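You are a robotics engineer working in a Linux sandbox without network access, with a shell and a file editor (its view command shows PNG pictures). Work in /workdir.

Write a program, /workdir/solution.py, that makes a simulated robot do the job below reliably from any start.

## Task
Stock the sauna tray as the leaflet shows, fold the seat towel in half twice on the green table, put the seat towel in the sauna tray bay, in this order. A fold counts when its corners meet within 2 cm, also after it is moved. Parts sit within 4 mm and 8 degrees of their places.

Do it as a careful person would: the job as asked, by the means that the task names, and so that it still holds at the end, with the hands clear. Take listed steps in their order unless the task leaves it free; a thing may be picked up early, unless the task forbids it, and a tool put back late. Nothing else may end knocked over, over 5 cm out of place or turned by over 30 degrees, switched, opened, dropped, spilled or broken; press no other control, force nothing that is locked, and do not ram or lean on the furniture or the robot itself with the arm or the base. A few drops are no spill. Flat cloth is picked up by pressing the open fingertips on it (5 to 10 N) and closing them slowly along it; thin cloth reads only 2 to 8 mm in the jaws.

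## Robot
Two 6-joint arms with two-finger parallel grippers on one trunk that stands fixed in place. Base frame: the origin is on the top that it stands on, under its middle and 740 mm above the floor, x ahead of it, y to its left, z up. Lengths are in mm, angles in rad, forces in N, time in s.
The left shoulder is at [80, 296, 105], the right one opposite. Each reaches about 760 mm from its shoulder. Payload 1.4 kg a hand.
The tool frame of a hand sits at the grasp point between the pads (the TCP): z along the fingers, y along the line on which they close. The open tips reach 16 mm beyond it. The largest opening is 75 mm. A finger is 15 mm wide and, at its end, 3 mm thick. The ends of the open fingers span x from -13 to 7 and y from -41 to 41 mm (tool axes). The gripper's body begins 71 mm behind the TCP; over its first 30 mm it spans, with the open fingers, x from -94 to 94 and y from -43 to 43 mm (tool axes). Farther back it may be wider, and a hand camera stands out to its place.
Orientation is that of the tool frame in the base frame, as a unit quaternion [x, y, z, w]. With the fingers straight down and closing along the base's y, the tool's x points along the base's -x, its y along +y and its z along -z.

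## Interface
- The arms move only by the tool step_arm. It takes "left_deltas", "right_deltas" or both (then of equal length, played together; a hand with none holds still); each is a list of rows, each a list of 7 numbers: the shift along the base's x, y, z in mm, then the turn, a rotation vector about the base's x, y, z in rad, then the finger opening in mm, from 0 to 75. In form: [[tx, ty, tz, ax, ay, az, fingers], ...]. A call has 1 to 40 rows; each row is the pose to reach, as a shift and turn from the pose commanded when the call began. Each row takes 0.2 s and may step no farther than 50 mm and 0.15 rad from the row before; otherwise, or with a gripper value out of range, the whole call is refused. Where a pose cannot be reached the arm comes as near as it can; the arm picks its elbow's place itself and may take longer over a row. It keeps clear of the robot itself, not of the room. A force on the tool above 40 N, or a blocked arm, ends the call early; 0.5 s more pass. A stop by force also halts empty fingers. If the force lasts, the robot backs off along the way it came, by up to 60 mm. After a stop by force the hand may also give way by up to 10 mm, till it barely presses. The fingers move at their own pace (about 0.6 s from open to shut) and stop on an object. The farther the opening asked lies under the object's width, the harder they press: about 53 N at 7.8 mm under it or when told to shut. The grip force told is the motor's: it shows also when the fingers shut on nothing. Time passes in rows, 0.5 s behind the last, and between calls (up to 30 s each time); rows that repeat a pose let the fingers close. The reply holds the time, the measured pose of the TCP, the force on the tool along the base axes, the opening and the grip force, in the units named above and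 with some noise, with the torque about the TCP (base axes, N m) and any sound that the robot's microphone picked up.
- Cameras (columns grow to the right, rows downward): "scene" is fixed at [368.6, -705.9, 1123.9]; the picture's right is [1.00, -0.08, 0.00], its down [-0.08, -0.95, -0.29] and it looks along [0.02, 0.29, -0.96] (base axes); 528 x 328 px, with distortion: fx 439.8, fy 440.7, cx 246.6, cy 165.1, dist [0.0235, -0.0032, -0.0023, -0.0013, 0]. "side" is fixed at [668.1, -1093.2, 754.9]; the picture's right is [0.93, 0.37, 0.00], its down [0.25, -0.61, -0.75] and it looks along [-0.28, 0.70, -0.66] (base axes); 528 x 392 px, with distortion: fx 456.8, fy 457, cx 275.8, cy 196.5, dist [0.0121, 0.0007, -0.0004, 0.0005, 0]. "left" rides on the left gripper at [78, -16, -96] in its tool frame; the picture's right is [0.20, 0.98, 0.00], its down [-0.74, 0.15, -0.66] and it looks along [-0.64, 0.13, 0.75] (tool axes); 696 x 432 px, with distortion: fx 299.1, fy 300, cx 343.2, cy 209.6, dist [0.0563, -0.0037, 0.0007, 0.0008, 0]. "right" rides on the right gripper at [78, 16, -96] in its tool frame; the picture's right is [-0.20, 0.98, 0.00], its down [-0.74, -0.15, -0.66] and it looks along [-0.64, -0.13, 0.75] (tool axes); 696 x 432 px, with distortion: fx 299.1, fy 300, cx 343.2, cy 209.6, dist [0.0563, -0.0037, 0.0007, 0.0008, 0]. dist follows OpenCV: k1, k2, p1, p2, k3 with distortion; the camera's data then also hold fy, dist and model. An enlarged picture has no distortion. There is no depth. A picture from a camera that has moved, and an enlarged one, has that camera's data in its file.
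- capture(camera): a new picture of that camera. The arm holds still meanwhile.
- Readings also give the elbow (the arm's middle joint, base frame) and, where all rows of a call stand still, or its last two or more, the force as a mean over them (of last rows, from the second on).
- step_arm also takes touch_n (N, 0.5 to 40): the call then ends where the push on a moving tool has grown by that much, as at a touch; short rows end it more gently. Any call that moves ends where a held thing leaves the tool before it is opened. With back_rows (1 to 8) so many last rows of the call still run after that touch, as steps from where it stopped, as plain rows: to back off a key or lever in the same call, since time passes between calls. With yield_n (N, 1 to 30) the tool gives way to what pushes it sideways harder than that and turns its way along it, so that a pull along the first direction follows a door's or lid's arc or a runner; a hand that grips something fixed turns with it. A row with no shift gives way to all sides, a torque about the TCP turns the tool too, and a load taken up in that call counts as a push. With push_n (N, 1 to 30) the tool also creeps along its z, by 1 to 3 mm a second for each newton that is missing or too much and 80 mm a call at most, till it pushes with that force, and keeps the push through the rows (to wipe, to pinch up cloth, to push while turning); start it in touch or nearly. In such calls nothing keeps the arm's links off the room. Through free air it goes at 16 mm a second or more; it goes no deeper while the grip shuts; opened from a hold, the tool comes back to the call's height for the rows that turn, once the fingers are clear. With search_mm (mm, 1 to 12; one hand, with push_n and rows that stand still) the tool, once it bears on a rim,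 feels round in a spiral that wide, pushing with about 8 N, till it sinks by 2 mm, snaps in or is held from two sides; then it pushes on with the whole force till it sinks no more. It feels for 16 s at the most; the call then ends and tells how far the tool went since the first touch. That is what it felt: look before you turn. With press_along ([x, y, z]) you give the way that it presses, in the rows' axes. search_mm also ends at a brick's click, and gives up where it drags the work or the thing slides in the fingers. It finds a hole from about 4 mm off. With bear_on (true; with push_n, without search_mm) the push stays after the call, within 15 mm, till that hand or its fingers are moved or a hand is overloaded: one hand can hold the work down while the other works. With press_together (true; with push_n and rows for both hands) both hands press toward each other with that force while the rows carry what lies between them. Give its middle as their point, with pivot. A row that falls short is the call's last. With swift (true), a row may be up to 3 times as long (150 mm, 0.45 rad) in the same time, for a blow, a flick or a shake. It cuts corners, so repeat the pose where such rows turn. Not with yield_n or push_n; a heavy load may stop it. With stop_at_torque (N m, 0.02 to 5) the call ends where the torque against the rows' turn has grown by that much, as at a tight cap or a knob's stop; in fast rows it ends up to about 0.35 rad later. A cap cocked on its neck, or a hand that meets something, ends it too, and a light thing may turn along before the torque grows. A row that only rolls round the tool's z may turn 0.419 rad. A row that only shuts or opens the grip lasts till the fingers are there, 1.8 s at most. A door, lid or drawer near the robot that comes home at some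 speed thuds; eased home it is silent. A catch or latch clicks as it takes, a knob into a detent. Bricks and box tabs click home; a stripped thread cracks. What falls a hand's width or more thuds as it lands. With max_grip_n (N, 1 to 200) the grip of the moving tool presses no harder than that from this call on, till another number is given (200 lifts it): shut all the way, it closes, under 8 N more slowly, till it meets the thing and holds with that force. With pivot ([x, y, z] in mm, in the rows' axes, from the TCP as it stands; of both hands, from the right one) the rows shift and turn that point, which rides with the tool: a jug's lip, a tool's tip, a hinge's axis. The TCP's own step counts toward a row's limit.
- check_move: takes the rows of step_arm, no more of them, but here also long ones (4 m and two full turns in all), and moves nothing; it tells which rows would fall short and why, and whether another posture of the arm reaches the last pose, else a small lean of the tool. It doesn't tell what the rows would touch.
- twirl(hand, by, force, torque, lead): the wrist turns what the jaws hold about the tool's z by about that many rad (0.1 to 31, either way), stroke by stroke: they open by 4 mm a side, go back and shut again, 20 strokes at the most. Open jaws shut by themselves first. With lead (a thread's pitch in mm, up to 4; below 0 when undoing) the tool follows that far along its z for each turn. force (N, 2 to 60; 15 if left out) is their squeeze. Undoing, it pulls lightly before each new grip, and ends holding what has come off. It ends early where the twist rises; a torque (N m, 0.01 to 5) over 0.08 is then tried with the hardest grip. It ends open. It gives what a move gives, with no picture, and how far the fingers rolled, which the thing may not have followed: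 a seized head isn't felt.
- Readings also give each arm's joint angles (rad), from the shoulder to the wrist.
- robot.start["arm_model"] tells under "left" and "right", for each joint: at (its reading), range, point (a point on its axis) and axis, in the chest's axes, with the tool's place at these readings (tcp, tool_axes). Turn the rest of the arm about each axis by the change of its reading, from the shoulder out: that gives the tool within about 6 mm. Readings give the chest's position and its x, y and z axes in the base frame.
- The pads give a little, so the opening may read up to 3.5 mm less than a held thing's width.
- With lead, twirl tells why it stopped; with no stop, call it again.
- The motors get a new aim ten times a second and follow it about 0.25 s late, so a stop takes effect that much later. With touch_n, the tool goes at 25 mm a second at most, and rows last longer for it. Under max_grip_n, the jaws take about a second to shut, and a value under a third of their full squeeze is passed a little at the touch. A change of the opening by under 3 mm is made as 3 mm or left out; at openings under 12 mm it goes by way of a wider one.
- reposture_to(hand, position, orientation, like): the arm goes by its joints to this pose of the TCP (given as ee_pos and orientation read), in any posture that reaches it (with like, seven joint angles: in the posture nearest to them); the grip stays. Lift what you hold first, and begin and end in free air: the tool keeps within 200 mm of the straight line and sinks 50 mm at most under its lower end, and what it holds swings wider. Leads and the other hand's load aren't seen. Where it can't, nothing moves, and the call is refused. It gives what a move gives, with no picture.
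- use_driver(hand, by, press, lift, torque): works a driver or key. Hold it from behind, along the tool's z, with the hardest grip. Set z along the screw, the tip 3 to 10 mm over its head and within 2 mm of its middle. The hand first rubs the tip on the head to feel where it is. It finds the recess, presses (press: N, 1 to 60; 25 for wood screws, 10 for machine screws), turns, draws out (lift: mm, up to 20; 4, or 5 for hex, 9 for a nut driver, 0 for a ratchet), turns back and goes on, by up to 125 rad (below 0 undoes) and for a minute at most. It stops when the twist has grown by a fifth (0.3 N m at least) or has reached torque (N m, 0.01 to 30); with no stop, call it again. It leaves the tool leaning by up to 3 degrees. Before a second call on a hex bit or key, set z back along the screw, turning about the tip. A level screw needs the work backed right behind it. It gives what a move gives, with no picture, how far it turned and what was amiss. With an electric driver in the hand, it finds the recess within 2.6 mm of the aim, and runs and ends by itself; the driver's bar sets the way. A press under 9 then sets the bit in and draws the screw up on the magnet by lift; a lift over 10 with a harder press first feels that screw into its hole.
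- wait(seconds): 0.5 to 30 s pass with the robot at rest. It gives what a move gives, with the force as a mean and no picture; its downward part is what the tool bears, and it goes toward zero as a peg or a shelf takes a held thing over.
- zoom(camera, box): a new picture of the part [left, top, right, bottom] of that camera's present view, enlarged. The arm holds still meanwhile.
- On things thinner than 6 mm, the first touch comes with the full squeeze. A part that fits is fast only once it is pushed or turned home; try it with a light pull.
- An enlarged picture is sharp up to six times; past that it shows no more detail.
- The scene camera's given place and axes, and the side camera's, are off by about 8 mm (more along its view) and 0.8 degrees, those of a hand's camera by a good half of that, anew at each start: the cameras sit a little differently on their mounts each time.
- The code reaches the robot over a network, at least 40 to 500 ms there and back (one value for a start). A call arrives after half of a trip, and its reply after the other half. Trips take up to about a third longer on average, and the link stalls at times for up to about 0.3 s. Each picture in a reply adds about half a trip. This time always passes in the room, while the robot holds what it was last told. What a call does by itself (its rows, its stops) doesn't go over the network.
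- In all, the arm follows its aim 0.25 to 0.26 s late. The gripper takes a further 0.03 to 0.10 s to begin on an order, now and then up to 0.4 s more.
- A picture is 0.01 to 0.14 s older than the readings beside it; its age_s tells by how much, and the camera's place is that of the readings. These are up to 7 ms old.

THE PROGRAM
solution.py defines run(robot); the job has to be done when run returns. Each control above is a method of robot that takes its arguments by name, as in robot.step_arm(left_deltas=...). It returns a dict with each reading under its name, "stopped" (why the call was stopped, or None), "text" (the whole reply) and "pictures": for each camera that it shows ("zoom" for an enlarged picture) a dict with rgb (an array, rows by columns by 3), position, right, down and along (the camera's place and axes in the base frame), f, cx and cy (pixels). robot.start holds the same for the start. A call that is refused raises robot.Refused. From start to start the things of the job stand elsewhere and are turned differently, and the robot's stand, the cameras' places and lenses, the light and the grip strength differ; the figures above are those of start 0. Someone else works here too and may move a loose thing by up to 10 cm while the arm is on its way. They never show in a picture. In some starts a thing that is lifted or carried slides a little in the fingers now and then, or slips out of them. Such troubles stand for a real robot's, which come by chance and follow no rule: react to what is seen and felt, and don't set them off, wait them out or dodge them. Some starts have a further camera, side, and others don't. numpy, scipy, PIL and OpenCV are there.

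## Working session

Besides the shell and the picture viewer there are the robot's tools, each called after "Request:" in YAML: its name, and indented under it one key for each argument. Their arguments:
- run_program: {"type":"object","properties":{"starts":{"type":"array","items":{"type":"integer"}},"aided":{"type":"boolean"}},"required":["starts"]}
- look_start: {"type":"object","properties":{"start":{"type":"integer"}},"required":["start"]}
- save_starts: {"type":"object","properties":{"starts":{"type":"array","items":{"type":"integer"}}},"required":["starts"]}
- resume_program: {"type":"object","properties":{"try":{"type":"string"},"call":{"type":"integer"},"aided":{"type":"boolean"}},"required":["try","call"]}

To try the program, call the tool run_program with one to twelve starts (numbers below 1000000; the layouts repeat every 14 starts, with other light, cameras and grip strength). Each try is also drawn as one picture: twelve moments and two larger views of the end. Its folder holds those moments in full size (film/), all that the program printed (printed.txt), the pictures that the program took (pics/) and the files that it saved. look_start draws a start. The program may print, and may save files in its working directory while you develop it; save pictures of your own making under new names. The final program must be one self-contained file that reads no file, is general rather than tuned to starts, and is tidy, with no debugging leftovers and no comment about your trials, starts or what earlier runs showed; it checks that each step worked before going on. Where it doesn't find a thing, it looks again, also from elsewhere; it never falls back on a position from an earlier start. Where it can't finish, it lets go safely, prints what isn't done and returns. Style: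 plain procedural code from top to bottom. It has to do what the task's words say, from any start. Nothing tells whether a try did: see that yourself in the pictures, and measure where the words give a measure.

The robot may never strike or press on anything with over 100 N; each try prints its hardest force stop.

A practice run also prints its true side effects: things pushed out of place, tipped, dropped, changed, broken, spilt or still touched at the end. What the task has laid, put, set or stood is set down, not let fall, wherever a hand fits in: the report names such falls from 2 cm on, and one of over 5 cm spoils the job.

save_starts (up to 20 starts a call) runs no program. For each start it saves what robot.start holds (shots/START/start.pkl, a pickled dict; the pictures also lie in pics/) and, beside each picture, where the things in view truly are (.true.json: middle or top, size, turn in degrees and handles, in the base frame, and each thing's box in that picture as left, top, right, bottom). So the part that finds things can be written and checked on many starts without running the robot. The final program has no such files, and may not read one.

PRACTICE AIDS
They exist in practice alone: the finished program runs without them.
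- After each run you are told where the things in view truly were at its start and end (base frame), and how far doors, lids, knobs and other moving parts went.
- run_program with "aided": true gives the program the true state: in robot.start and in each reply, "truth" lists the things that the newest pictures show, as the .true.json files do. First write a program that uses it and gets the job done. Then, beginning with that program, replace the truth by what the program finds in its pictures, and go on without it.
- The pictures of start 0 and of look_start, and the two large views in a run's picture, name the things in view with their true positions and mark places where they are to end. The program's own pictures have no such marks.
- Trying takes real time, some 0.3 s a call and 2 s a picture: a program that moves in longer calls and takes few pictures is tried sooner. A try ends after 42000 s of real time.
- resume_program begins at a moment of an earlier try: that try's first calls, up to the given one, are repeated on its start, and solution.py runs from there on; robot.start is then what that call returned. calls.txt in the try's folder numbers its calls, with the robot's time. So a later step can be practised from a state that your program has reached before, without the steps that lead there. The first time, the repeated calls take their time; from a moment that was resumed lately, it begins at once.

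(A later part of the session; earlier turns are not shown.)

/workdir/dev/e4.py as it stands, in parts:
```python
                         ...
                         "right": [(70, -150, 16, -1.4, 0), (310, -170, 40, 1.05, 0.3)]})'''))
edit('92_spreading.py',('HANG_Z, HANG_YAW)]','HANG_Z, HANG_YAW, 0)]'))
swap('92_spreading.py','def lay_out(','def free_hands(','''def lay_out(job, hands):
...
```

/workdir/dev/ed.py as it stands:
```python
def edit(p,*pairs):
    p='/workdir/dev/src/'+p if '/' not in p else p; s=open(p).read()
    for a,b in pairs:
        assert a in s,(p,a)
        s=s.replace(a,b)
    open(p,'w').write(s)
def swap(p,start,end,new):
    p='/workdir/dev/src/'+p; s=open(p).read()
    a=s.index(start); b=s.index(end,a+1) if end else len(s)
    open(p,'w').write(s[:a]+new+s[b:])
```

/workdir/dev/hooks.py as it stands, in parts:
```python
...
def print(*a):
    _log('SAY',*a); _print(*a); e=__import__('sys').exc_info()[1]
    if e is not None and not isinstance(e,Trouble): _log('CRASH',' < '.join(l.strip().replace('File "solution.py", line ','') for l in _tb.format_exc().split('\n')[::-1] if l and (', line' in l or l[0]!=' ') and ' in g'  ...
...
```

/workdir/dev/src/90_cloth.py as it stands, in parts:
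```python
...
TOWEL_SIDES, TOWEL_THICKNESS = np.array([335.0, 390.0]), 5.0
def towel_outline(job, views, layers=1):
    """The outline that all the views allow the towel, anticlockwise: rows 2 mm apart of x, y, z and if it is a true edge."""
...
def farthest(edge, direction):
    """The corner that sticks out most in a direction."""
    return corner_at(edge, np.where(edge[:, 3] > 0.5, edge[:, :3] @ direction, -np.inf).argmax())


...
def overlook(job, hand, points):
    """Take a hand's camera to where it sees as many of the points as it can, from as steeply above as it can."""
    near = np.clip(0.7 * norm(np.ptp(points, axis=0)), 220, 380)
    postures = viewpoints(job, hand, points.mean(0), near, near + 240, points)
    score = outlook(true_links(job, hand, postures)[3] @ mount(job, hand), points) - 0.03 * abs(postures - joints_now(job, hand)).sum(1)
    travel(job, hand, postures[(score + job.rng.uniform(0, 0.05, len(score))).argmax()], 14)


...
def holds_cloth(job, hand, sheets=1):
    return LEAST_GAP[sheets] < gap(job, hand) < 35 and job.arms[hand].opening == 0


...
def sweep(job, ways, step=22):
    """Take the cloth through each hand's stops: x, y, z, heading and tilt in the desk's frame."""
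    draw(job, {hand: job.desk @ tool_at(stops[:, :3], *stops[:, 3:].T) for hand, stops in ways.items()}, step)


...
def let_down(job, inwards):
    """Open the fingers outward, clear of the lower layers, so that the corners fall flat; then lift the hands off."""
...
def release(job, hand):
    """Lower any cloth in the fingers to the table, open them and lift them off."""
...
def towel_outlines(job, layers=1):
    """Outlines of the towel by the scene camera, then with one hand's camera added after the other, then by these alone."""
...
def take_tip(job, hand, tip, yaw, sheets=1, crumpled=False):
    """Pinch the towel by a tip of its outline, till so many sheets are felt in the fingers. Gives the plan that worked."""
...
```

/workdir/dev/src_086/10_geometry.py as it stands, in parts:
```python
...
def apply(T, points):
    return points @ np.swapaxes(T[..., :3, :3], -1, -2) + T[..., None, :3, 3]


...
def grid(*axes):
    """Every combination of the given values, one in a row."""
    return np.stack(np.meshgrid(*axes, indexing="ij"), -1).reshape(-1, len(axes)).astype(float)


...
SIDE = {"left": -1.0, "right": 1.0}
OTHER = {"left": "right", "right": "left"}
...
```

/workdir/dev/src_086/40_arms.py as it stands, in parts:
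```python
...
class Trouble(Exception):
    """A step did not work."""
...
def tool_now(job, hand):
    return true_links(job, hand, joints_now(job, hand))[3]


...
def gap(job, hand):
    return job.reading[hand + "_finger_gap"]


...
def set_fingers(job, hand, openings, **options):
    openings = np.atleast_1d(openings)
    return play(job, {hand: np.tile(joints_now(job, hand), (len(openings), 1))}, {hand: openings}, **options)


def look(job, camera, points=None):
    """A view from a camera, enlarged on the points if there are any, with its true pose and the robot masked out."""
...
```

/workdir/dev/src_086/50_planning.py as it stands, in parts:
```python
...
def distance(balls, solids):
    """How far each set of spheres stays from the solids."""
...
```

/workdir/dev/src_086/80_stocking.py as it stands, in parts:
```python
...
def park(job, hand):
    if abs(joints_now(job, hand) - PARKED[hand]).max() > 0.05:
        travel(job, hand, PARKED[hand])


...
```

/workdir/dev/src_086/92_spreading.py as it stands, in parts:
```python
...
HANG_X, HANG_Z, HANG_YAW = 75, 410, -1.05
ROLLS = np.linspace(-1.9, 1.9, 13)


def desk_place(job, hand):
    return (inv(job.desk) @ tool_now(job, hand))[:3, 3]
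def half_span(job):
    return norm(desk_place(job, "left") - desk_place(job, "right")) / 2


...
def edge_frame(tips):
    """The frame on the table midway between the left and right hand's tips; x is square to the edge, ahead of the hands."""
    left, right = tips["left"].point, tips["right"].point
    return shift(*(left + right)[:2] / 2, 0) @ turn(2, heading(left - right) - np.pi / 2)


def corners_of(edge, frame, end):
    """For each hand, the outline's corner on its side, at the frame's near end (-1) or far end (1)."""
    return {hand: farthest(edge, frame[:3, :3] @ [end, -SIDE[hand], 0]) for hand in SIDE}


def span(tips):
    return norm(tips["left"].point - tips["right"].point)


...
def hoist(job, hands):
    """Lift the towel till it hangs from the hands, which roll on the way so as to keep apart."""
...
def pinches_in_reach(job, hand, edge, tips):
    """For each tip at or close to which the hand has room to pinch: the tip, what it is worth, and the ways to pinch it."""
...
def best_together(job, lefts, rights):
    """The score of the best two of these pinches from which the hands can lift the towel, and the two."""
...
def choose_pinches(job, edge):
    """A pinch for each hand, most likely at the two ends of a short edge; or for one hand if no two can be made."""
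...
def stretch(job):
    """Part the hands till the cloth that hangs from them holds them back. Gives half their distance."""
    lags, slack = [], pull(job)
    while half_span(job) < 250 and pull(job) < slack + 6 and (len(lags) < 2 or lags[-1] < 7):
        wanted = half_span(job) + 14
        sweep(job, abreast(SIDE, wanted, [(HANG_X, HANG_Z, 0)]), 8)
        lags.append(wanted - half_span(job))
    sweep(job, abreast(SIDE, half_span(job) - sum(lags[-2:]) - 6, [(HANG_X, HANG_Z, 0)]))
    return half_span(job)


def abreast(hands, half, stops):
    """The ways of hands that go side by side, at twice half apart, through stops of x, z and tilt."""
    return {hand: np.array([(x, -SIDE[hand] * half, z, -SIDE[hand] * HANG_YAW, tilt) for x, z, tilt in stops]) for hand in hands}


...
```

```bash
cd /workdir && cat dev/xlib.py && cat dev/sum.sh && cat dev/lay.py
```

```text
def _zoom(job,hand): look(job,hand,tool_now(job,hand)[:3,3]+grid([-55,55],[-55,55],[-25,10]))
def _aided(): return 'seat towel' in _D.truth
def _near(job,h,label):
    _zoom(job,h); t=_D.fresh.get('seat towel')
    if t:
        c=apply(inv(tool_now(job,h)),np.array(t['own_corners'])); i=np.where(norm(c,axis=1)<70)[0]
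        _log(label,h,i,' | '.join(_f(x,0) for x in c[i]),'gap',gap(job,h))
def _grips(job,*a):
    if holds_cloth(job,'right'): _near(job,'right','GRIP')
_wrap('let_down',before=_grips)
_wrap('pinch',lambda r,job,p:_near(job,p.hand,'TOOK'))
def _report(job,label,frame):
    t=_D.fresh.get('seat towel')
    if not t: return
    C=np.array(t['own_corners']); c=(C-C.mean(0))@frame[:3,:3]; c[:,2]=C[:,2]; c=c[np.argsort(c[:,2])]
    if label=='fold1':
        c=c[np.argsort(c[:,0])]; _log('STACK',label,'top-bottom near',_f((c[1]-c[0])*np.sign(c[1,2]-c[0,2]),0),'far',_f((c[3]-c[2])*np.sign(c[3,2]-c[2,2]),0))
    else: _log('STACK',label,' | '.join(_f(x,0) for x in c),'max %.0f'%norm(c[:,None,:2]-c[:,:2],axis=2).max())
def _after_inspect(r,job):
    layers=2*job.folds
    near,far=r; _log('SIDES',_f([norm(far[h].point-near[h].point) for h in SIDE]+[span(near),span(far)],0)); _report(job,'fold%d'%(layers//2),job.bench)
    if layers==4: _peek(job,at=(390,-100,0),size=130)
_wrap('inspect_fold',_after_inspect)
def _after_stow(job,*a): _peek(job,at=(540,-460,0),size=180); _report(job,'bay',job.tray)
_wrap('check_bay',before=_after_stow)
_wrap('choose_pinches',lambda r,job,e:_log('CHOSE',{p.hand:_f(p.tip.point[:2],0) for p in r}))
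_wrap('nearby_tip',lambda r,*a:(_log('CLOSER'),_after_corner(r,None)))
_wrap('stretch',lambda r,job:_log('STRETCH %.0f'%(2*r)))

_persist=persist
def persist(job,step,tries): return _persist(job,step,min(tries,4))

def _auto(robot):
    """Find the try and call that this run resumes."""
    import glob,os
    for d in sorted(glob.glob('/workdir/runs/*/rec.pkl'))[::-1]:
        name=d.split('/')[-2]
        if name[:3]<'066': break
        if not any(abs(float(l.split()[1][1:])-robot.start['t'])<40 and ' '.join('%.0f'%v for v in robot.start['right_ee_pos'])[:3] in l for l in open(d[:-7]+'log.txt') if ' step ' in l): continue
        rec=_pk.load(open(d,'rb'))
        if rec['calls'][0][0]=='old': continue
        best=min(((sum(norm(np.subtract(c[2][k],robot.start[k])) for k in ('left_ee_pos','right_ee_pos','t')),i+1) for i,c in enumerate(rec['calls']) if 'left_ee_pos' in c[2]))
        if best[0]<4:
            del rec; _print('resuming',name,best); return _resume(robot,name,best[1])
    raise SystemError('no match')

class _Cap(BaseException): pass
def _cap(*a,**k):
    if len(_D.calls)>_D.cap and not _D.capped: _D.capped=True; raise SystemError('call cap')
_D.cap=1100; _D.capped=False
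_wrap('towel_outlines',before=_cap)

def _next():
    k=int(open('/workdir/tmp/k').read()); open('/workdir/tmp/k','w').write(str(k+1)); return k

def _before_pat(job,hand): _zoom(job,hand); _report(job,'prepat',job.tray)
_wrap('pat',before=_before_pat)
_wrap('lower_corner',lambda r,job,e:_log('LOWER',_f(r[:2,3],0)))
_wrap('feel_pleat',lambda r,job,p,d:_log('PLEAT',p.hand,'%.1f'%r))
#!/bin/sh
for f in /workdir/runs/$1_start*/log.txt; do echo "== $f"; grep -E "${2:-TIP|relay|CRASH|SAY|END|seated.*False}" $f | grep -v "  step" | cut -c1-${3:-150}; done
# lay.py count RUN...: the towel from above before each choice, in the base frame, with true corners (numbered) and chosen pinches
exec(open('/workdir/dev/load.py').read())
ims=[];labs=[]; N=int(sys.argv[1])
def top(v,o=(540,330),s=0.55):
    M=v.lens@(inv(v.pose)@np.array([[0,-1/s,0,o[0]],[-1/s,0,0,o[1]],[0,0,-1,6],[0,0,0,1]]))[:3,[0,1,3]]
    return cv2.warpPerspective(v.im,M,(int(700*s),int(520*s)),flags=cv2.WARP_INVERSE_MAP|cv2.INTER_LINEAR),lambda p:(int((o[1]-p[1])*s),int((o[0]-p[0])*s))
for name in sys.argv[2:]:
    name,_,skip=name.partition(':'); R=Replay(name); log=open(R.folder+'/log.txt').read().split('\n'); rows=[]
    for i,l in enumerate(log):
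        w=l.split()
        if ' outline s' in l: n=int(w[3][1:])
        if 'CHOSE' in l: rows.append([n,eval(l.split('CHOSE')[1]),''])
        if 'FIRST_FOLD' in l: rows.append([n,{},'F1'])
        if 'STRETCH ' in l and rows: rows[-1][2]+=' '+w[-1]
    rows=rows[int(skip or 0):][:N]
    for n,ch,lab in rows:
        v=R.view(n); v.im=np.ascontiguousarray(pic(R.reply(n))['rgb'][:,:,::-1]); im,px=top(v)
        for k,c in enumerate(R.truth(n).get('seat towel',{}).get('own_corners',[])): cv2.circle(im,px(c),2,(0,0,255),-1); cv2.putText(im,str(k),px(c),0,0.5,(0,0,255),2)
        for h,p in ch.items(): cv2.circle(im,px([float(x) for x in p.split()]),9,(255,255,0) if h=='left' else (0,255,255),2)
        ims.append(im); labs.append('%s %d%s'%(name[9:],n,lab))
    for _ in range(N-len(rows)): ims.append(0*ims[-1]); labs.append('')
mont(ims,N,1700//N if N>4 else 385,'/workdir/tmp/m.png',labs)
```

```bash
cd /workdir && cat dev/src/40_arms.py && sed -n 1,168p dev/src/50_planning.py && grep -n "SETBACKS =" -r dev/src
```

```text
# ---------------------------------------------------------------- the real arms and their cameras

class Trouble(Exception):
    """A step did not work."""


# A step also fails when a picture or a plan leaves nothing to reckon with.
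SETBACKS = (Trouble, ValueError, LookupError, cv2.error)

# An arm's errors: offsets of its six joints, a shift of its foot, and a shift and turn of its camera about the fingers.
ERROR_SPREAD = np.repeat([0.012, 0.04, 4, 0.6, 0.005], 3)
MID_POSTURE = np.array([-0.2, 0.07, 1.73, 1.34, 1.57, -0.2])


def foot_shift(hand, errors):
    """The foot's shift, reckoned so that the joints' offsets leave the tool in place in the middle of its reach."""
    drift = links(hand, MID_POSTURE + errors[:6])[3] - links(hand, MID_POSTURE)[3]
    return shift(*errors[6:9] - drift[:3, 3])


def true_links(job, hand, q):
    errors = job.arms[hand].errors
    return foot_shift(hand, errors) @ np.array(links(hand, q + errors[:6]))


def joints_for(job, hand, T):
    """The joint readings at which the tool truly has this pose."""
    errors = job.arms[hand].errors
    return inverse_kinematics(hand, inv(foot_shift(hand, errors)) @ T) - errors[:6]


def joints_now(job, hand):
    return np.delete(job.reading[hand + "_joint angles"], 2)


def tool_now(job, hand):
    return true_links(job, hand, joints_now(job, hand))[3]


def mount(job, hand):
    return to_pose(job.arms[hand].errors[9:]) @ job.arms[hand].mount


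def gap(job, hand):
    return job.reading[hand + "_finger_gap"]


def holding(job):
    """Whether the right hand's opening still fits the part that it took."""
    return job.load is not None and job.load.width - 6 < gap(job, "right") < job.load.width + 3


def body_now(job, hand):
    """The convex pieces of an arm as it stands."""
    *arm, tool = true_links(job, hand, joints_now(job, hand))
    pieces = [moved(T, balls) for T, balls in zip(arm, LINK_SPHERES)] + [moved(shift(*arm_foot(hand)), FOOT_SPHERES)]
    return [moved(tool, balls) for balls in hand_spheres(hand, gap(job, hand))] + pieces


def play(job, paths, openings=None, **options):
    """Run paths of joint readings, one row for each posture. Gives why they were stopped, if they were."""
    count = len(next(iter(paths.values())))
    for first in range(0, count, 20):
        rows = {}
        for hand, path in paths.items():
            start, poses = links(hand, joints_now(job, hand))[3], links(hand, path[first:first + 20])[3]
            fingers = np.broadcast_to((openings or {}).get(hand, job.arms[hand].opening), count)[first:first + 20]
            rows[hand] = np.c_[poses[:, :3, 3] - start[:3, 3], to_vector(poses @ inv(start))[:, 3:], fingers]
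            job.arms[hand].opening = fingers[-1]
        lead = int(max(max(norm(row[0, :3]) / 48, norm(row[0, 3:6]) / 0.14) for row in rows.values()))
        ramp = np.c_[np.outer(np.arange(1, lead + 1) / (lead + 1), np.ones(6)), np.ones(lead)]
        deltas = {hand + "_deltas": np.vstack([ramp * row[0], row]).tolist() for hand, row in rows.items()}
        try:
            job.reading = job.robot.step_arm(**deltas, **options)
        except job.robot.Refused as refusal:
            raise Trouble(f"the robot refused a move ({refusal})") from None
        if job.load and not holding(job):
            raise Trouble(f"the {job.load.name} slipped in the fingers")
        if job.reading["stopped"]:
            return job.reading["stopped"]
    return None


def paced(paths, step):
    """The paths in as many even rows as it takes for no tool to go faster than step in a row."""
    length = 0
    for hand, path in paths.items():
        poses = links(hand, path)[3]
        moves = to_vector(inv(poses[:-1]) @ poses[1:])
        turns = np.maximum(norm(moves[:, 3:], axis=1), 0.7 * abs(np.diff(path, axis=0)).max(1))
        length = np.maximum(length, np.maximum(norm(moves[:, :3], axis=1), 320 * turns) + 1e-6)
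    along = np.r_[0, np.cumsum(length)]
    at = np.linspace(0, along[-1], int(along[-1] / step) + 2)[1:]
    return {hand: np.stack([np.interp(at, along, joint) for joint in path.T], 1) for hand, path in paths.items()}


def in_reach(path):
    return np.maximum(joint_room(path), joint_room(path + [0, 0, 0.2, 0, 0, 0])) > -0.02


def reachable(job, hand, poses):
    """The joint path through these tool poses."""
    path = joints_for(job, hand, poses)
    if not in_reach(path).all():
        raise Trouble(f"the {hand} hand can't reach along its way")
    return path


def straight(job, hand, *goals):
    """The joint path that takes the tool along straight lines through these poses."""
    corners = [tool_now(job, hand), *goals]
    return reachable(job, hand, np.vstack([blend(a, b, 12) for a, b in zip(corners, corners[1:])]))


def follow(job, paths, step=30, openings=None):
    """Go along joint paths on which nothing should be met."""
    stopped = play(job, paced(paths, step), openings)
    if stopped:
        raise Trouble(f"the arm {stopped.split(';')[0]}")
    for hand, path in paths.items():
        if norm((true_links(job, hand, path[-1])[3] - tool_now(job, hand))[:3, 3]) > 30:
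            raise Trouble(f"the {hand} arm fell short of its goal")


def settle(job, hand, goal, tolerance=0.8, tries=4):
    """Make up for the joints' friction till the tool stands at the goal."""
    for _ in range(tries):
        error = to_vector(inv(goal) @ tool_now(job, hand))
        if max(norm(error[:3]), 80 * norm(error[3:])) < tolerance:
            break
        follow(job, {hand: straight(job, hand, goal)}, 15)


def set_fingers(job, hand, openings, **options):
    openings = np.atleast_1d(openings)
    return play(job, {hand: np.tile(joints_now(job, hand), (len(openings), 1))}, {hand: openings}, **options)


def look(job, camera, points=None):
    """A view from a camera, enlarged on the points if there are any, with its true pose and the robot masked out."""
    whole = job.cameras[camera]
    if points is None:
        view = make_view(job.robot.capture(camera=camera)["pictures"][camera], whole.green)
    else:
        whole.pose = job.scene_pose if camera == "scene" else tool_now(job, camera) @ mount(job, camera)
        pixels = np.clip(project(whole, points), 0, whole.size)
        half = whole.size / 2 * np.clip((np.ptp(pixels, axis=0) / whole.size).max(), 1 / 6, 1)
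        middle = np.clip((pixels.min(0) + pixels.max(0)) / 2, half, whole.size - half)
        box = np.clip(np.r_[middle - half, middle + half], 0, np.tile(whole.size, 2)).tolist()
        view = make_view(job.robot.zoom(camera=camera, box=box)["pictures"]["zoom"], whole.green)
    view.pose = job.scene_pose if camera == "scene" else tool_now(job, camera) @ mount(job, camera)
    if points is not None:
        view.scale = view.lens[0, 0] / norm(np.mean(points, 0) - view.pose[:3, 3])
    directions = unit(grid(*[(-1, 0, 1)] * 3))
    for hand in SIDE:
        pieces = body_now(job, hand)
        for balls in pieces[:5] if hand == camera else pieces:
            margin = 1.5 if hand == camera else 10
            hide(view, (balls[:, None, :3] + (balls[:, None, 3:] + margin) * directions).reshape(-1, 3))
    if job.tray is not None:
        view.bay = bay_pixels(view, job.tray)
    return view


# ---------------------------------------------------------------- keeping clear

# The robot lets its arms come no closer to each other than this.
ARM_GAP = 17


def solid(pose, size, radius=0.0):
    """A box with rounded upright edges that stands on the pose."""
    return SimpleNamespace(inverse=inv(pose @ shift(0, 0, size[2] / 2)).astype(np.float32),
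                           half=np.float32(size) / 2, radius=np.float32(radius))


def part_solid(name, pose):
    part = PARTS[name]
    return solid(pose, part.size, part.size[0] / 2 if part.round else 2)


def pocket_pose(job, name):
    return job.tray @ shift(*PARTS[name].pocket, TRAY_FLOOR)


def tray_solids(job):
    """The block with the pockets and the three walls of the bay."""
    width, depth, top = TRAY_SIZE
    wall, block = (width - BAY_SIZE[0]) / 2, depth / 2 + BAY_MIDDLE[1] - BAY_SIZE[1] / 2
    boxes = [(0, (block - depth) / 2, width, block), (0, (depth - wall) / 2, width, wall),
             ((width - wall) / 2, 0, wall, depth), ((wall - width) / 2, 0, wall, depth)]
    return [solid(job.tray @ shift(x, y, 0), (*size, top)) for x, y, *size in boxes]


def ground(job, points):
    """The height of table, bay or pocket block under the points."""
    flat = (points[..., :2] - job.tray[:2, 3]) @ job.tray[:2, :2]
    in_bay = (abs(flat - BAY_MIDDLE) < np.array(BAY_SIZE) / 2).all(-1)
    return np.where(in_bay, TRAY_FLOOR, TRAY_SIZE[2] * (abs(flat) < np.array(TRAY_SIZE[:2]) / 2).all(-1))


def solids_but(job, *names):
    """The room, the tray, the towel and the parts, without the named ones. A lost part may be in its pocket."""
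    lying = [name for name in PARTS if not job.load or name != job.load.name]
    things = {name: part_solid(name, job.poses.get(name, pocket_pose(job, name))) for name in lying}
    things.update(job.fixtures, towel=job.towel)
    return [thing for name, thing in things.items() if thing and name not in names] + tray_solids(job)


def distance(balls, solids):
    """How far each set of spheres stays from the solids."""
    centres = balls[..., :3].reshape(-1, 3).astype(np.float32)
    nearest = np.full(len(centres), 200, np.float32)
    for thing in solids:
        x, y, z = abs(thing.inverse[:3, :3] @ centres.T + thing.inverse[:3, 3:]) - thing.half[:, None]
        x, y = x + thing.radius, y + thing.radius
        flat = np.sqrt(np.maximum(x, 0) ** 2 + np.maximum(y, 0) ** 2) + np.minimum(np.maximum(x, y), 0) - thing.radius
        outside = np.sqrt(np.maximum(flat, 0) ** 2 + np.maximum(z, 0) ** 2)
        nearest = np.minimum(nearest, outside + np.minimum(np.maximum(flat, z), 0))
    return (nearest.reshape(balls.shape[:-1]) - balls[..., 3]).min(-1)


def apart(balls, others):
    """How far each set of spheres stays from another."""
    balls, others = np.float32(balls), np.float32(others)
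    a, b = balls[..., :3], others[..., :3]
    squares = (a ** 2).sum(-1)[..., None] + (b ** 2).sum(-1)[..., None, :] - 2 * a @ np.swapaxes(b, -1, -2)
    return (np.sqrt(np.maximum(squares, 0)) - balls[..., 3:] - others[..., None, :, 3]).min((-1, -2))


def own_clearance(job, hand, q, opening, solids, load=None):
    """How far the arm and its load (spheres in the tool's frame) stay from solids and itself; and all its spheres."""
    upper, fore, wrist, tool = true_links(job, hand, np.nan_to_num(q))
    fingers = moved(tool, np.vstack(hand_spheres(hand, opening) + ([] if load is None else [load])))
    base = moved(upper, LINK_SPHERES[0])
    arm = np.concatenate([fingers, moved(fore, LINK_SPHERES[1]), moved(wrist, LINK_SPHERES[2])], -2)
    return np.min([distance(arm, solids), 2 * distance(base[..., 1:, :], solids),
                   apart(fingers, base[..., LINK_SPHERES[0][:, 2] < 180, :]) - 2,
                   apart(fingers, moved(shift(*arm_foot(hand)), FOOT_SPHERES)) + 3,
                   400 * joint_room(q)], 0), np.concatenate([arm, base], -2)


def clearance(job, hand, q, opening, solids, load=None):
    """How far the arm and its load stay from everything, in each posture."""
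    other, rooms = np.vstack(body_now(job, OTHER[hand])[4:]), []
    for block in np.array_split(q.reshape(-1, 6), q.size // 1200 + 1):
        room, whole = own_clearance(job, hand, block, opening, solids, load)
        floor = np.minimum(ground(job, whole[:, 0]), TRAY_FLOOR)
        bulk = whole[:, (whole[:1, :, 3] > 12).any(0) | (np.arange(whole.shape[1]) % 7 == 0)]
        rooms.append(np.min([room, (whole[..., 2] - whole[..., 3]).min(-1) + 6 - floor, apart(bulk, other) - ARM_GAP], 0))
    return np.concatenate(rooms).reshape(q.shape[:-1])


def stations(path):
    """Postures along a joint path, closer together near its ends, and about how far the tool has gone at each."""
    along = 350 * np.r_[0, np.cumsum(norm(np.diff(path, axis=0) * [1, 1, 1, 0.7, 0.7, 0.4], axis=1))] + np.linspace(0, 1, len(path))
    near = np.minimum([0, 4, 10, 19, 32], along[-1] * np.arange(5) / 26)
    at = np.r_[near, np.linspace(near[-1], along[-1] - near[-1], 22)[1:-1], along[-1] - near[::-1]]
    return np.c_[np.stack([np.interp(at, along, joint) for joint in path.T], 1), at]


def route(job, hand, start, goal, opening, solids, load=None):
    """A joint path that bends round whatever stands between two postures."""
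    share = np.linspace(0, 1, 41)
    line = start + np.sin(share[:, None] * np.pi / 2) ** 2 * (goal - start)
    bends = np.sin(np.pi * np.outer(share, [1, 2, 3]))
    ends = clearance(job, hand, line[[0, -1]], opening, solids, load)
    if ends[1] < -3:
        raise Trouble(f"no room for the {hand} arm at its goal")
    rng, best = np.random.default_rng(0), np.zeros((3, 6))
    for attempt, spread in enumerate([0, 0.06, 0.12, 0.08, 0.04, 0.03] + [0.3, 0.15, 0.08, 0.04] * 5):
        weights = best * rng.uniform(0.7, 1, (50 if spread else 1, 1, 1))
        weights += spread * rng.normal(size=weights.shape) * [[1], [0.5], [0.3]]
        weights[0] = best
        paths = np.array([stations(path) for path in line + bends @ weights])
        paths, gone = paths[..., :6], paths[..., 6]
        wanted = np.minimum(np.minimum(ends[0] + 0.25 * gone, ends[1] + 0.25 * (gone[:, -1:] - gone)), 28)
        room = clearance(job, hand, paths, opening, solids, load)
        lack = np.maximum(wanted - room, 0) + 3 * np.maximum(np.minimum(wanted, 8) - room, 0)
        tool = true_links(job, hand, paths)[3][..., :3, 3]
        risk = np.maximum(tool[..., 2] - 320, 0) / 10 + (0 if load is None else np.maximum(40 - on_table(job, tool), 0) / 5)
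        i = ((lack ** 2 + risk ** 2).sum(1) + 300 * (weights ** 2).sum((1, 2))).argmin()
        best, enough = weights[i], 25 if attempt == 0 else 6 if attempt == 25 else 16
        if (attempt == 0 or attempt % 4 == 1 < attempt) and (room[i] > np.minimum(wanted[i] - 4, enough)).all():
            if clearance(job, hand, paced({hand: paths[i]}, 8)[hand], opening, solids, load).min() > min(*ends, 8) - 2.5:
                return paths[i]
    raise Trouble(f"no free way for the {hand} arm")


def travel(job, hand, goal, opening=None, load=None):
    """Take the arm to a posture; an opening is made on the way."""
    wide = max(gap(job, hand), opening or 0)
    path = route(job, hand, joints_now(job, hand), goal, wide, solids_but(job), load)
    follow(job, {hand: path}, 33, None if opening is None else {hand: opening})


def outlook(cameras, points):
    """How well hand cameras see the points: all of them past the shut fingers, and from steeply above."""
    x, y, z = np.moveaxis(apply(inv(cameras), points), -1, 0)
    free = np.minimum.reduce([1.05 * z - abs(x), y + 0.66 * z, np.maximum(abs(x) - 0.12 * z, 0) - 0.1 * z - y])
    seen = np.minimum(free / 60, 0.3)
    return seen.mean(1) + seen.min(1) + unit(cameras[:, None, :3, 3] - points)[..., 2].mean(1)


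def viewpoints(job, hand, point, near, far, spread=None):
    """Postures in which the hand is well clear and its camera sees a point past the fingers.

    With points that are spread round it, only those that overlook them well are given, the best first.
    """
    low, high, count = [-0.7, -0.6, -1.1, near, -0.3, -0.5], [0.7, 1.0, 1.1, far, 0.3, -0.2], 2500
    if spread is not None:
        low, high, count = [-0.7, -0.6, -1.9, near, -0.65, -0.45], [0.7, 1.2, 1.9, far, 0.65, -0.1], 20000
    yaw, tilt, roll, reach, column, row = np.random.default_rng(1).uniform(low, high, (count, 6)).T
    tools = tool_at(np.zeros((count, 3)), heading(point - arm_foot(hand)) + yaw, tilt, roll)
    sight_line = reach[:, None] * unit(np.c_[column, row, np.ones(count)])
    tools[:, :3, 3] = point - apply(tools @ mount(job, hand), sight_line[:, None])[:, 0]
    q = joints_for(job, hand, tools)
    usable = (joint_room(q) > 0.1) & (q[:, 1] > -0.6) & (tools[:, 2, 3] > 140)
    q = q[usable]
    if spread is not None:
        q = q[np.argsort(-outlook(tools[usable] @ mount(job, hand), spread))[:600]]
    room = clearance(job, hand, q, 75, solids_but(job))
    q = q[room > np.clip(room.max(initial=0) - 8, 10, 35)]
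    if not len(q):
        raise Trouble(f"the {hand} camera can't get a view")
    return q


def nearest(postures, q):
    return postures[abs(postures - q).max(1).argmin()]
dev/src/40_arms.py:10:SETBACKS = (Trouble, ValueError, LookupError, cv2.error)
```

```bash
cd /workdir && grep -n -A22 "^def park" dev/src/60_survey.py; grep -n -A14 "^def rise" dev/src/*.py | cut -d- -f3- ; grep -n "^PARKED" dev/src/*.py; grep -A22 "^def towel_mask" dev/src/*.py | cut -d- -f2-; grep -A10 "^def view_towel" dev/src/*.py | cut -d- -f2-
```

```text
dev/src/60_survey.py:399:def rise(job, hand):
    """Lift the hand straight out of the things on the table, tipping it forward to reach that high."""
    tool = tool_now(job, hand)
    outward = turn(2, heading(tool[:3, 3] - arm_foot(hand)))
    lifted = outward @ turn(1, -0.9) @ inv(outward) @ tool
    lifted[:3, 3] = tool[:3, 3] + [0, 0, 150]
    follow(job, {hand: straight(job, hand, lifted)})
dev/src/60_survey.py:5:PARKED = {"right": np.array([-2.3, -0.2, 1.4, 1.0, 1.57, 0.0]), "left": np.array([0.75, -0.85, 1.8, 1.3, 1.57, 0.0])}
dev/src/60_survey.py:def towel_mask(job, view):
    """The pixels of the towel, the patch on the table that has the most beige and blue in it; and those where it could be hidden."""
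    view, scale = hide_parts(job, view), view.lens[0, 0] / view.pose[2, 3]
    hide(view, around(TRAY, job.tray, 3))
    hide(view, np.vstack([around(LEAFLET, job.leaflet, 11) * [1, 1, upright] for upright in (0, 1)]))
    hide(view, grid([-65, 65], [-65, 65], [0, 115]))
    for hand in SIDE:
        hide(view, arm_foot(hand) * [1, 1, 0] + grid([-42, 42], [-108, 108], [0, 12]))
    ground = unproject(view, np.dstack(np.meshgrid(*map(np.arange, view.size)))[::4, ::4], 0)
    usable = (cv2.resize(np.float32(on_table(job, ground)), view.hidden.shape[::-1]) > 0) & (view.hidden == 0)
    labels = patches(cloth_pixels(view, usable, scale), 2 * int(1.5 * scale) + 3)
    red, blue, light = view.colour[labels > 0].T
    beige = np.bincount(labels[labels > 0], (abs(red - blue - 0.22) < 0.2) | (light > 0.45), 1)
    stripes = np.bincount(labels[labels > 0], np.clip((blue - red) / 0.3, 0, 1) * ((light < 0.3) | (blue - red > 0.25)), 1)
    likely = np.flatnonzero(beige * stripes > (20 * scale) ** 4)
    if len(likely) == 0:
        raise Trouble("the towel is not to be seen")
    disc = cv2.getStructuringElement(cv2.MORPH_ELLIPSE, (2 * int(12 * scale) + 1,) * 2)
    adjoining = labels[cv2.distanceTransform(np.uint8(labels != (beige * stripes).argmax()), cv2.DIST_L2, 3) < 10 * scale]
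    cloth = cv2.morphologyEx(np.uint8(np.isin(labels, np.intersect1d(likely, adjoining))), cv2.MORPH_CLOSE, disc)
    return cv2.fillPoly(cloth, cv2.findContours(cloth, cv2.RETR_EXTERNAL, cv2.CHAIN_APPROX_NONE)[0], 1), np.uint8(~usable)


dev/src/60_survey.py:def view_towel(job):
    """The scene camera's view, enlarged on the towel."""
    view = look(job, "scene")
    points = unproject(view, np.argwhere(towel_mask(job, view)[0])[:, ::-1], 0)
    return look(job, "scene", grid(*zip(points.min(0) - [50, 50, 0], points.max(0) + [50, 50, 0])))


def find_towel(job):
    """The towel as a solid."""
    view = view_towel(job)
    (x, y), size, degrees = cv2.minAreaRect(np.float32(unproject(view, np.argwhere(towel_mask(job, view)[0])[:, ::-1], 20)[:, :2]))
```

```bash
cd /workdir && grep -h -A12 "^def park" dev/src/*.py; grep -h -A8 "^def tool_at" dev/src/*.py; cat dev/build.sh; wc -l dev/hooks.py; cat dev/hooks.py | head -120
```

```text
def park(job, hand):
    if abs(joints_now(job, hand) - PARKED[hand]).max() > 0.05:
        travel(job, hand, PARKED[hand])


def face(job, hand, point, near, far):
    """Take a hand's camera to a nearby view of the point, as much from above as can be."""
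    outward = (point - arm_foot(hand)) * [1, 1, 0]
    point = point + unit(outward) * max(95 - norm(outward), 0)
    postures = viewpoints(job, hand, point, near, far, point + 40 * grid([-1, 1], [-1, 1], [-1, 1]) if norm(outward) < 220 else None)
    slant = true_links(job, hand, postures)[3][:, 2, 2]
    effort = abs(postures - joints_now(job, hand)).sum(1) + abs(postures[:, 4:] - [np.pi / 2, 0]).sum(1) + 3 * slant
    effort += job.rng.uniform(0, 0.6, len(effort))
def tool_at(point, yaw, tilt, roll=0.0):
    """Fingers down at a point, tipped forward by tilt towards the heading yaw, then rolled."""
    point = np.asarray(point, float)
    place = shift(point[..., 0], point[..., 1], point[..., 2])
    return place @ turn(2, yaw) @ turn(1, -np.asarray(tilt)) @ turn(2, roll) @ DOWN
#!/bin/sh
# build.sh [extra files]: sources + hooks + extras -> solution.py
cd /workdir; cat dev/src/*.py dev/hooks.py "$@" > solution.py; python -c "import ast;ast.parse(open('solution.py').read())"
126 dev/hooks.py


# ================= dev hooks
import pickle as _pk, time as _tm, traceback as _tb, functools as _ft
_NAMES={'pumice stone':'pumice stone','nail brush':'nail brush','soap':'tar soap bar','sand timer':'sauna sand timer','tar bottle':'tar shampoo bottle','birch bottle':'birch scent bottle','honey bottle':'sauna honey bottle','lotion bottle':'lotion bottle'}
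_D=SimpleNamespace(calls=[],events=[],truth={},fresh={},job=None,t=0,lines=[],states={})
def _f(x,n=1): return ' '.join(('%%.%df'%n)%v for v in np.ravel(x))
def _log(*a):
    s='%d t%.0f '%(len(_D.calls),_D.t)+' '.join(map(str,a)); _D.lines.append(s)
def _trim():
    try:
        import ctypes; ctypes.CDLL(None).malloc_trim(0)
    except Exception: pass
class _Robot:
    def __init__(s,robot): s.robot=robot; s.start=robot.start; s.Refused=robot.Refused
    def __getattr__(s,name):
        def call(**kw):
            _trim()
            r=getattr(s.robot,name)(**kw)
            keep={k:v for k,v in r.items() if k!='pictures'}
            keep['pictures']={c:{k:v for k,v in p.items() if k!='rgb'} for c,p in (r.get('pictures') or {}).items()}
            _D.calls.append((name,kw,keep)); _D.t=r.get('t',_D.t)
            if r.get('truth') is not None and r.get('pictures'):
                _D.fresh={t['name']:t for t in r['truth']}; _D.truth.update(_D.fresh)
            if name=='step_arm':
                opts={k:v for k,v in kw.items() if 'deltas' not in k and k!='press_along'}
                for h in SIDE:
                    if h+'_deltas' in kw:
                        _log('  step',h[0],len(kw[h+'_deltas']),'d',_f(kw[h+'_deltas'][-1][:3]),'at',_f(r[h+'_ee_pos'],0),'F',_f(r[h+'_force'],0),'gap',r[h+'_finger_gap'],r[h+'_grasp_force'],opts or '',(r['stopped'] or '')[:90])
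            return r
        return call
def _name(thing): return 'tray' if thing is TRAY else 'leaflet' if thing is LEAFLET else [n for n,p in PARTS.items() if p is thing][0]
def _wrap(name,after=None,before=None):
    f=globals()[name]
    def g(*a,**k):
        if before: before(*a,**k)
        r=f(*a,**k)
        if after: after(r,*a,**k)
        return r
    globals()[name]=g
def _after_look(v,job,camera,points=None): v.call=len(_D.calls); v.camera=camera; _D.events.append(('look',v.call,camera,v.pose.copy(),v.scale,np.packbits(v.hidden)))
def _after_locate(r,view,thing,expected,doubt):
    n=_name(thing); t=_D.fresh.get(_NAMES.get(n,'sauna tray' if n=='tray' else '')); err=''
    if t: err='err '+_f(middle_of(thing,r.pose)-t['centre'])
    d=to_vector(inv(expected)@r.pose)
    _D.events.append(('locate',view.call,n,expected,doubt,r,np.packbits(view.hidden),view.floor))
    _log('  locate',view.call,view.camera,n,'col %.2f share %.2f'%(r.colour,r.share),'moved',_f(d[:3]),'|',_f(np.degrees(d[3:])),err)
_wrap('look',_after_look); _wrap('locate',_after_locate)
_wrap('fit_edges',lambda r,view,thing,*a: setattr(_D,'share',r[2]))
def _after_fit(r,job,s,hand='right'): _log(' fit','share %.2f'%_D.share,hand,r[1],len(s),_f(np.degrees(job.arms[hand].errors[:6])),'|',_f(job.arms[hand].errors[6:12]),'tray',_f(r[0][:2,3]))
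_wrap('fit_arm',_after_fit)
def _after_plan(p,job,name):
    G=p.grasp; _log('PLAN',p.name,'pocket' if p.pocket else 'relay','%.0f t%d h%d w%d'%(p.score,np.degrees(np.arctan2(-G[2,0],-G[2,2])),G[2,3],p.width))
_wrap('plan_step',_after_plan)
def _after_tray(r,job):
    _D.events.append(('tray',len(_D.calls),r)); name=job.load and job.load.name
    if name: _log(' tray',_f((r-job.tray)[:3,3]),'foot',_f((inv(r@shift(*PARTS[name].pocket,30))@load_pose(job))[:3,3]),'tilt',_f(np.degrees(to_vector(inv(r)@load_pose(job))[3:])))
_wrap('see_tray',_after_tray)
def _before_held(job,*a,**k): _D.held=job.load.held.copy()
def _after_held(view,job,*a,**k):
    view=SimpleNamespace(call=len(_D.calls))
    name=job.load.name; pose=load_pose(job); t=_D.fresh.get(_NAMES[name]); d=to_vector(job.load.held@inv(_D.held))
    _D.events.append(('locate',view.call,name,tool_now(job,'right')@_D.held,None,SimpleNamespace(pose=pose)))
    _log('  held',view.call,name,'moved',_f(d[:3]),'|',_f(np.degrees(d[3:])),'err',_f(middle_of(PARTS[name],pose)-t['centre']) if t else '')
_wrap('see_load',_after_held,_before_held)
_D.tip=None
def _before_tip(job,seat,side): _D.tip=job.tray@seat; _D.trace=[]; _D.held0=job.load.held.copy()
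def _after_tip(r,job,seat,side):
    _log('TIP',job.load.name,_f(side[:2]),'depth %.1f'%r,'dz %.1f'%((load_pose(job)-tool_now(job,'right')@_D.held0)[2,3]),'|'.join(_D.trace[-4:])); _D.tip=None
_wrap('tip_in',_after_tip,_before_tip)
def _after_play(r,job,*a,**k):
    if _D.tip is not None and job.load: _D.trace.append(_f((inv(_D.tip)@load_pose(job))[:3,3]*[1,1,-1]+[0,0,25],0)+' F%.0f'%job.reading['right_force'][2]+('*' if r else ''))
_wrap('play',_after_play)
_wrap('seat_merits',lambda r,job,name,tray:_log('seated',name,_f(r,2)))
_print=print
def print(*a):
    _log('SAY',*a); _print(*a); e=__import__('sys').exc_info()[1]
    if e is not None and not isinstance(e,Trouble): _log('CRASH',' < '.join(l.strip().replace('File "solution.py", line ','') for l in _tb.format_exc().split('\n')[::-1] if l and (', line' in l or l[0]!=' ') and ' in g' not in l))
def _snap(label):
    def f(job,*a,**k):
        _log(label.upper(),*[x for x in a if isinstance(x,str)])
        _D.states[len(_D.calls),label]=_pk.dumps({k:v for k,v in vars(job).items() if k not in('robot','cameras','reading')})
    return f
for _n in ('survey','calibrate','stock','look_over','take','set_down','insert','let_go','find_parts','recover'): _wrap(_n,before=_snap(_n))
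_wrap('match_arms',lambda r,job,s:_log('match',r,_f(np.degrees(job.arms['left'].errors[:6])),'|',_f(job.arms['left'].errors[6:12])))
def _towel():
    t=_D.fresh.get('seat towel')
    return 'TRUE '+' | '.join(_f(c,0) for c in t['own_corners'])+' open %s'%t.get('lies_open') if t and 'own_corners' in t else ''
def _after_outline(edge,job,views,*a):
    hand=' '.join('%s%d'%(v.camera[0],v.call) for v in views)
    _D.events.append(('outline',len(_D.calls),edge)); _log(' outline',hand,len(edge),_towel())
_wrap('towel_outline',_after_outline)
def _after_corner(c,edge,*a):
    _D.events.append(('corner',len(_D.calls),c)); t=_D.fresh.get('seat towel'); err=''
    if t and 'own_corners' in t:
        d=c.point-np.array(t['own_corners']); i=norm(d,axis=1).argmin(); err='true#%d err %s'%(i,_f(d[i]))
    _log(' corner',_f(c.point[:2],0),'square' if c.square else 'BLUNT','%.0f'%np.degrees(np.arccos(c.edges[0]@c.edges[1])),'runs',c.runs,err)
_wrap('farthest',_after_corner); _wrap('tips_of',lambda r,e:[_after_corner(c,e) for c in r[:6]])
def _peek(job,label='',at=(290,-20,0),size=330):
    look(job,'scene',grid([at[0]-size,at[0]+size],[at[1]-size,at[1]+size],[0])); _log('PEEK',label,_towel())
for _n in ('pinch','release','take_tip','place_frames','spread','stretch','lay_out','let_down','first_fold','second_fold','smooth_fold','inspect_fold','stow','fold_towel','prepare_desk','free_hands'):
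    if _n in globals(): _wrap(_n,before=_snap(_n))
_wrap('pinch',lambda r,job,p:_log('PINCHED',p.hand,gap(job,p.hand),_f((tool_now(job,p.hand)-p.poses[-1])[:3,3]),'yaw %.0f'%np.degrees(heading(p.poses[-1][:3,1])-np.pi/2),'lean %.0f'%np.degrees(np.arccos(min(1,-p.poses[-1][2,2])))))
_wrap('find_mount',lambda r,job,h:_log('MOUNT',h,'share %.2f'%_D.share,_f(job.arms[h].mount[:3,3])))
_wrap('begin',lambda job,robot: setattr(_D,'job',job))
def _resume(robot,folder,n):
    rec=_pk.load(open('/workdir/runs/'+folder+'/rec.pkl','rb'))
    key=[k for k in rec['states'] if k[0]<=n][-1]
    job=SimpleNamespace(**_pk.loads(rec['states'][key])); job.robot=robot; _D.job=job
    _D.calls+=[('old',{},{'pictures':{}})]*n; _D.states[n,'resume']=rec['states'][key]
    job.cameras={c:make_view(robot.capture(camera=c)['pictures'][c]) for c in ('scene','left','right')}
    import glob
    for i,c in enumerate(job.cameras):
        p=dict(rec['calls'][i][2]['pictures'][c],rgb=cv2.imread(glob.glob('/workdir/runs/%s/pics/%03d_%s.png'%(folder,i+1,c))[0])[:,:,::-1]); job.cameras[c].green=make_view(p).green
    job.reading=robot.wait(seconds=0.5)
    for h in SIDE: job.arms[h].opening=0 if job.reading[h+'_grasp_force']>10 else min(75,job.reading[h+'_finger_gap'])
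    return job
_run0=run
def run(robot):
    t0=_tm.process_time()
```

```bash
cd /workdir/dev && python - <<'EOF'
from ed import *
edit('92_spreading.py',('''ROLLS = np.linspace(-1.9, 1.9, 13)
''','''ROLLS = np.linspace(-1.9, 1.9, 13)
# The shut fingers read no more than this on a corner of the towel that is neither doubled nor caught with a flap.
SINGLE_GAP = 3.4
'''),
('''    """Part the hands till the cloth that hangs from them holds them back. Gives half their distance."""
''','''    """Hoist the towel with both hands, and part them till the cloth holds them back. Gives half their distance."""
    hoist(job, SIDE)
'''),
('abreast(SIDE, wanted,','abreast(wanted,'),('abreast(SIDE, half_span(job) -','abreast(half_span(job) -'))
swap('92_spreading.py','def abreast(',None,'''def abreast(half, stops):
    """The ways of hands that go side by side, at twice half apart, through stops of x, z and tilt."""
    return {hand: np.array([(x, -side * half, z, -side * HANG_YAW, tilt) for x, z, tilt in stops]) for hand, side in SIDE.items()}


def draw_out(job, hand):
    """Leave the towel to one hand, and lower it as it hangs, so that it trails across the desk towards the other."""
    side, other = SIDE[hand], OTHER[hand]
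    set_fingers(job, other, [40] * 3)
    release(job, other)
    park(job, other)
    hoist(job, [hand])
    sweep(job, {hand: np.array([(x, 40 + side * y, z, -side * HANG_YAW, 0) for x, y, z in [(130, 190, 530), (135, 70, 465), (160, -290, 34)]])})


def take_farthest(job, hand, way):
    """While the other hand holds the towel down, pinch the tip of it that sticks out most in a direction on the desk."""
    overlook(job, hand, apply(job.desk, grid([30, 130, 230], 40 - SIDE[hand] * np.array([-60, 90, 240]), [0])))
    edge = towel_outline(job, [look(job, hand)])
    plans = {OTHER[hand]: [SimpleNamespace(hand=OTHER[hand], poses=tool_now(job, OTHER[hand])[None], score=0)]}
    for _, _, plans[hand] in pinches_in_reach(job, hand, edge, [farthest(edge, job.desk[:3, :3] @ way)]):
        plan = best_together(job, plans["left"], plans["right"])[1][hand == "right"]
        return take_tip(job, hand, plan.tip, plan.yaw, crumpled=True)
    raise Trouble(f"the towel's end lies out of the {hand} hand's reach")


def find_hem(job, trusted):
    """Pass the towel from hand to hand, till it hangs from both by a short edge. Gives half their distance.

    Hung from any point, the towel ends in a corner; hung from that, it ends in the opposite one.
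    Laid down by these two, it shows its other corners side by side, the left one a short edge from the left hand.
    """
    keeper = min(SIDE, key=lambda hand: (not holds_cloth(job, hand), gap(job, hand)))
    for _ in range(7):
        half = stretch(job) if holds_cloth(job, OTHER[keeper]) else 0
        if 265 < 2 * half < 330 and (trusted or max(gap(job, hand) for hand in SIDE) < SINGLE_GAP):
            return half
        trusted = 2 * half > 455
        if trusted:
            keeper, way = "left", [-1, 0.45, 0]
            sweep(job, abreast(half, [(40, 320, 0), (150, 250, 0), (250, 120, 0.1), (255, 34, 0.3)]))
            let_down(job, {"right": job.desk[:3, :3] @ [-1, 1, 0]})
        else:
            way = [0, SIDE[keeper], 0]
            draw_out(job, keeper)
        with suppress(Trouble):
            keeper = take_farthest(job, OTHER[keeper], way).hand
    raise Trouble("the hands found no short edge of the towel")


def lay_out(job, half):
    """Draw the hanging towel away from the robot, so that its lower part trails on the table.

    The length for which there is no room goes into a pleat, and the held edge comes to lie flat beyond that.
    """
    sweep(job, abreast(half, [(HANG_X, 385, 0), (190, 335, 0), (275, 285, 0)]))
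    sweep(job, abreast(half, [(285, 200, 0.1), (220, 90, 0.2), (235, 50, 0.3), (290, 34, 0.3)]))
    let_down(job, {hand: job.desk[:3, :3] @ [-1, side, 0] for hand, side in SIDE.items()})


def lifting(job):
    """The hands that hold the towel up."""
    return [hand for hand in SIDE if holds_cloth(job, hand) and tool_now(job, hand)[2, 3] > 45]


def free_hands(job):
    """Lay out what the hands have lifted of the towel, with one hand if both can't; let go, and park the arms."""
    for hand in SIDE:
        job.arms[hand].sheets = 1
    with suppress(Trouble):
        if len(lifting(job)) == 2:
            lay_out(job, min(stretch(job), 175))
    with suppress(Trouble):
        if lifting(job):
            draw_out(job, lifting(job)[0])
    for step, hand in product((release, park, park), SIDE):
        with suppress(Trouble):
            step(job, hand)


def spread(job):
    """Lay the towel out till a short edge lies straight, with both its corners flat, towards the robot. Gives the corners."""
    trusted = True
    for _ in range(6):
        for edge in islice(towel_outlines(job), 2):
            corners = corners_of(edge, job.desk, -1)
            hem = inv(job.desk) @ edge_frame(corners)
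            if (not trusted and all(corner.square and corner.runs.min() > 50 for corner in corners.values())
                    and abs(span(corners) - TOWEL_SIDES[0]) < 18 and hem[0, 0] > 0.9 and hem[0, 3] < 160):
                return corners
        try:
            first, *others = choose_pinches(job, edge)
            job.shunned.append(first.tip.point)
            take_tip(job, first.hand, first.tip, first.yaw, crumpled=True)
            job.shunned.clear()
            for plan in others:
                with suppress(Trouble):
                    take_tip(job, plan.hand, plan.tip, plan.yaw, crumpled=True)
            lay_out(job, find_hem(job, trusted))
            trusted = False
        except Trouble as trouble:
            print(f"Trying again: {trouble}.")
            free_hands(job)
    raise Trouble("the towel would not lie flat")
''')
EOF
grep -n "shunned" src/*.py | cut -c1-120; python names.py; grep -n "SPREAD\|LAY_OUT" /workdir/runs/086_start{196,215,203}/log.txt /workdir/runs/085_start201/log.txt /workdir/runs/084_start187/log.txt | cut -c15-70 | head -40
```

```text
src/60_survey.py:387:                          hints=[], shunned=[], load=None, tray=None, towel=None, folds=0, rng=np.r
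src/70_grasps.py:99:def free_spots(job, name, stance, shunned):
src/70_grasps.py:100:    """Some poses on the open table or in the bay, well away from the shunned solids, where the par
src/70_grasps.py:109:    return poses[(distance(skin, solids_but(job, name)) > 25) & (distance(skin, shunned) > 110)][:4
src/70_grasps.py:125:def plan_move(job, name, shunned=(), held=None):
src/70_grasps.py:141:    options = [] if shunned else [(places, direct, True)]
src/70_grasps.py:145:        upright = free_spots(job, name, np.eye(4), shunned)
src/70_grasps.py:154:            options.append((*rate_relays(job, name, grasps, takers, standing, free_spots(job, name,
src/92_spreading.py:88:        merit = 0.3 * tip.merit - sum(norm((tip.point - place)[:2]) < 55 for place in job.shunned
src/92_spreading.py:235:            job.shunned.append(first.tip.point)
src/92_spreading.py:237:            job.shunned.clear()
unused ['run'] twice ['i'] lines 2697
086_start196/log.txt:617:310 t560 SPREAD
086_start196/log.txt:880:481 t908 LAY_OUT
086_start196/log.txt:1007:568 t1084 LAY_OUT
086_start196/log.txt:1154:662 t1278 LAY_OUT
086_start196/log.txt:1277:741 t1450 LAY_OUT
086_start196/log.txt:1364:799 t1569 LAY_OUT
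086_start196/log.txt:1413:818 t1618 SPREAD
086_start196/log.txt:1485:869 t1708 LAY_OUT
086_start196/log.txt:1592:933 t1847 LAY_OUT
086_start196/log.txt:1711:1010 t2006 LAY_OUT
086_start196/log.txt:1713:1010 t2006 LAY_OUT
086_start196/log.txt:1904:1122 t2228 LAY_OUT
086_start215/log.txt:754:354 t595 SPREAD
086_start215/log.txt:844:417 t701 LAY_OUT
086_start215/log.txt:946:484 t833 LAY_OUT
086_start215/log.txt:1039:544 t959 LAY_OUT
086_start215/log.txt:1137:609 t1094 LAY_OUT
086_start215/log.txt:1251:683 t1243 LAY_OUT
086_start215/log.txt:1345:745 t1368 LAY_OUT
086_start215/log.txt:1441:806 t1490 LAY_OUT
086_start215/log.txt:1486:823 t1534 SPREAD
086_start215/log.txt:1557:873 t1623 LAY_OUT
086_start215/log.txt:1740:984 t1850 LAY_OUT
086_start215/log.txt:1865:1069 t2018 LAY_OUT
086_start203/log.txt:586:289 t523 SPREAD
086_start203/log.txt:655:337 t610 LAY_OUT
085_start201/log.txt:672:315 t669 SPREAD
085_start201/log.txt:740:362 t763 LAY_OUT
085_start201/log.txt:845:431 t919 LAY_OUT
085_start201/log.txt:937:491 t1061 LAY_OUT
085_start201/log.txt:1032:552 t1204 LAY_OUT
085_start201/log.txt:1125:612 t1346 LAY_OUT
085_start201/log.txt:1228:680 t1497 LAY_OUT
085_start201/log.txt:1352:766 t1685 LAY_OUT
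085_start201/log.txt:1399:786 t1740 SPREAD
085_start201/log.txt:1468:833 t1841 LAY_OUT
084_start187/log.txt:620:298 t520 SPREAD
084_start187/log.txt:685:343 t598 LAY_OUT
084_start187/log.txt:792:413 t734 LAY_OUT
084_start187/log.txt:898:480 t871 LAY_OUT
```

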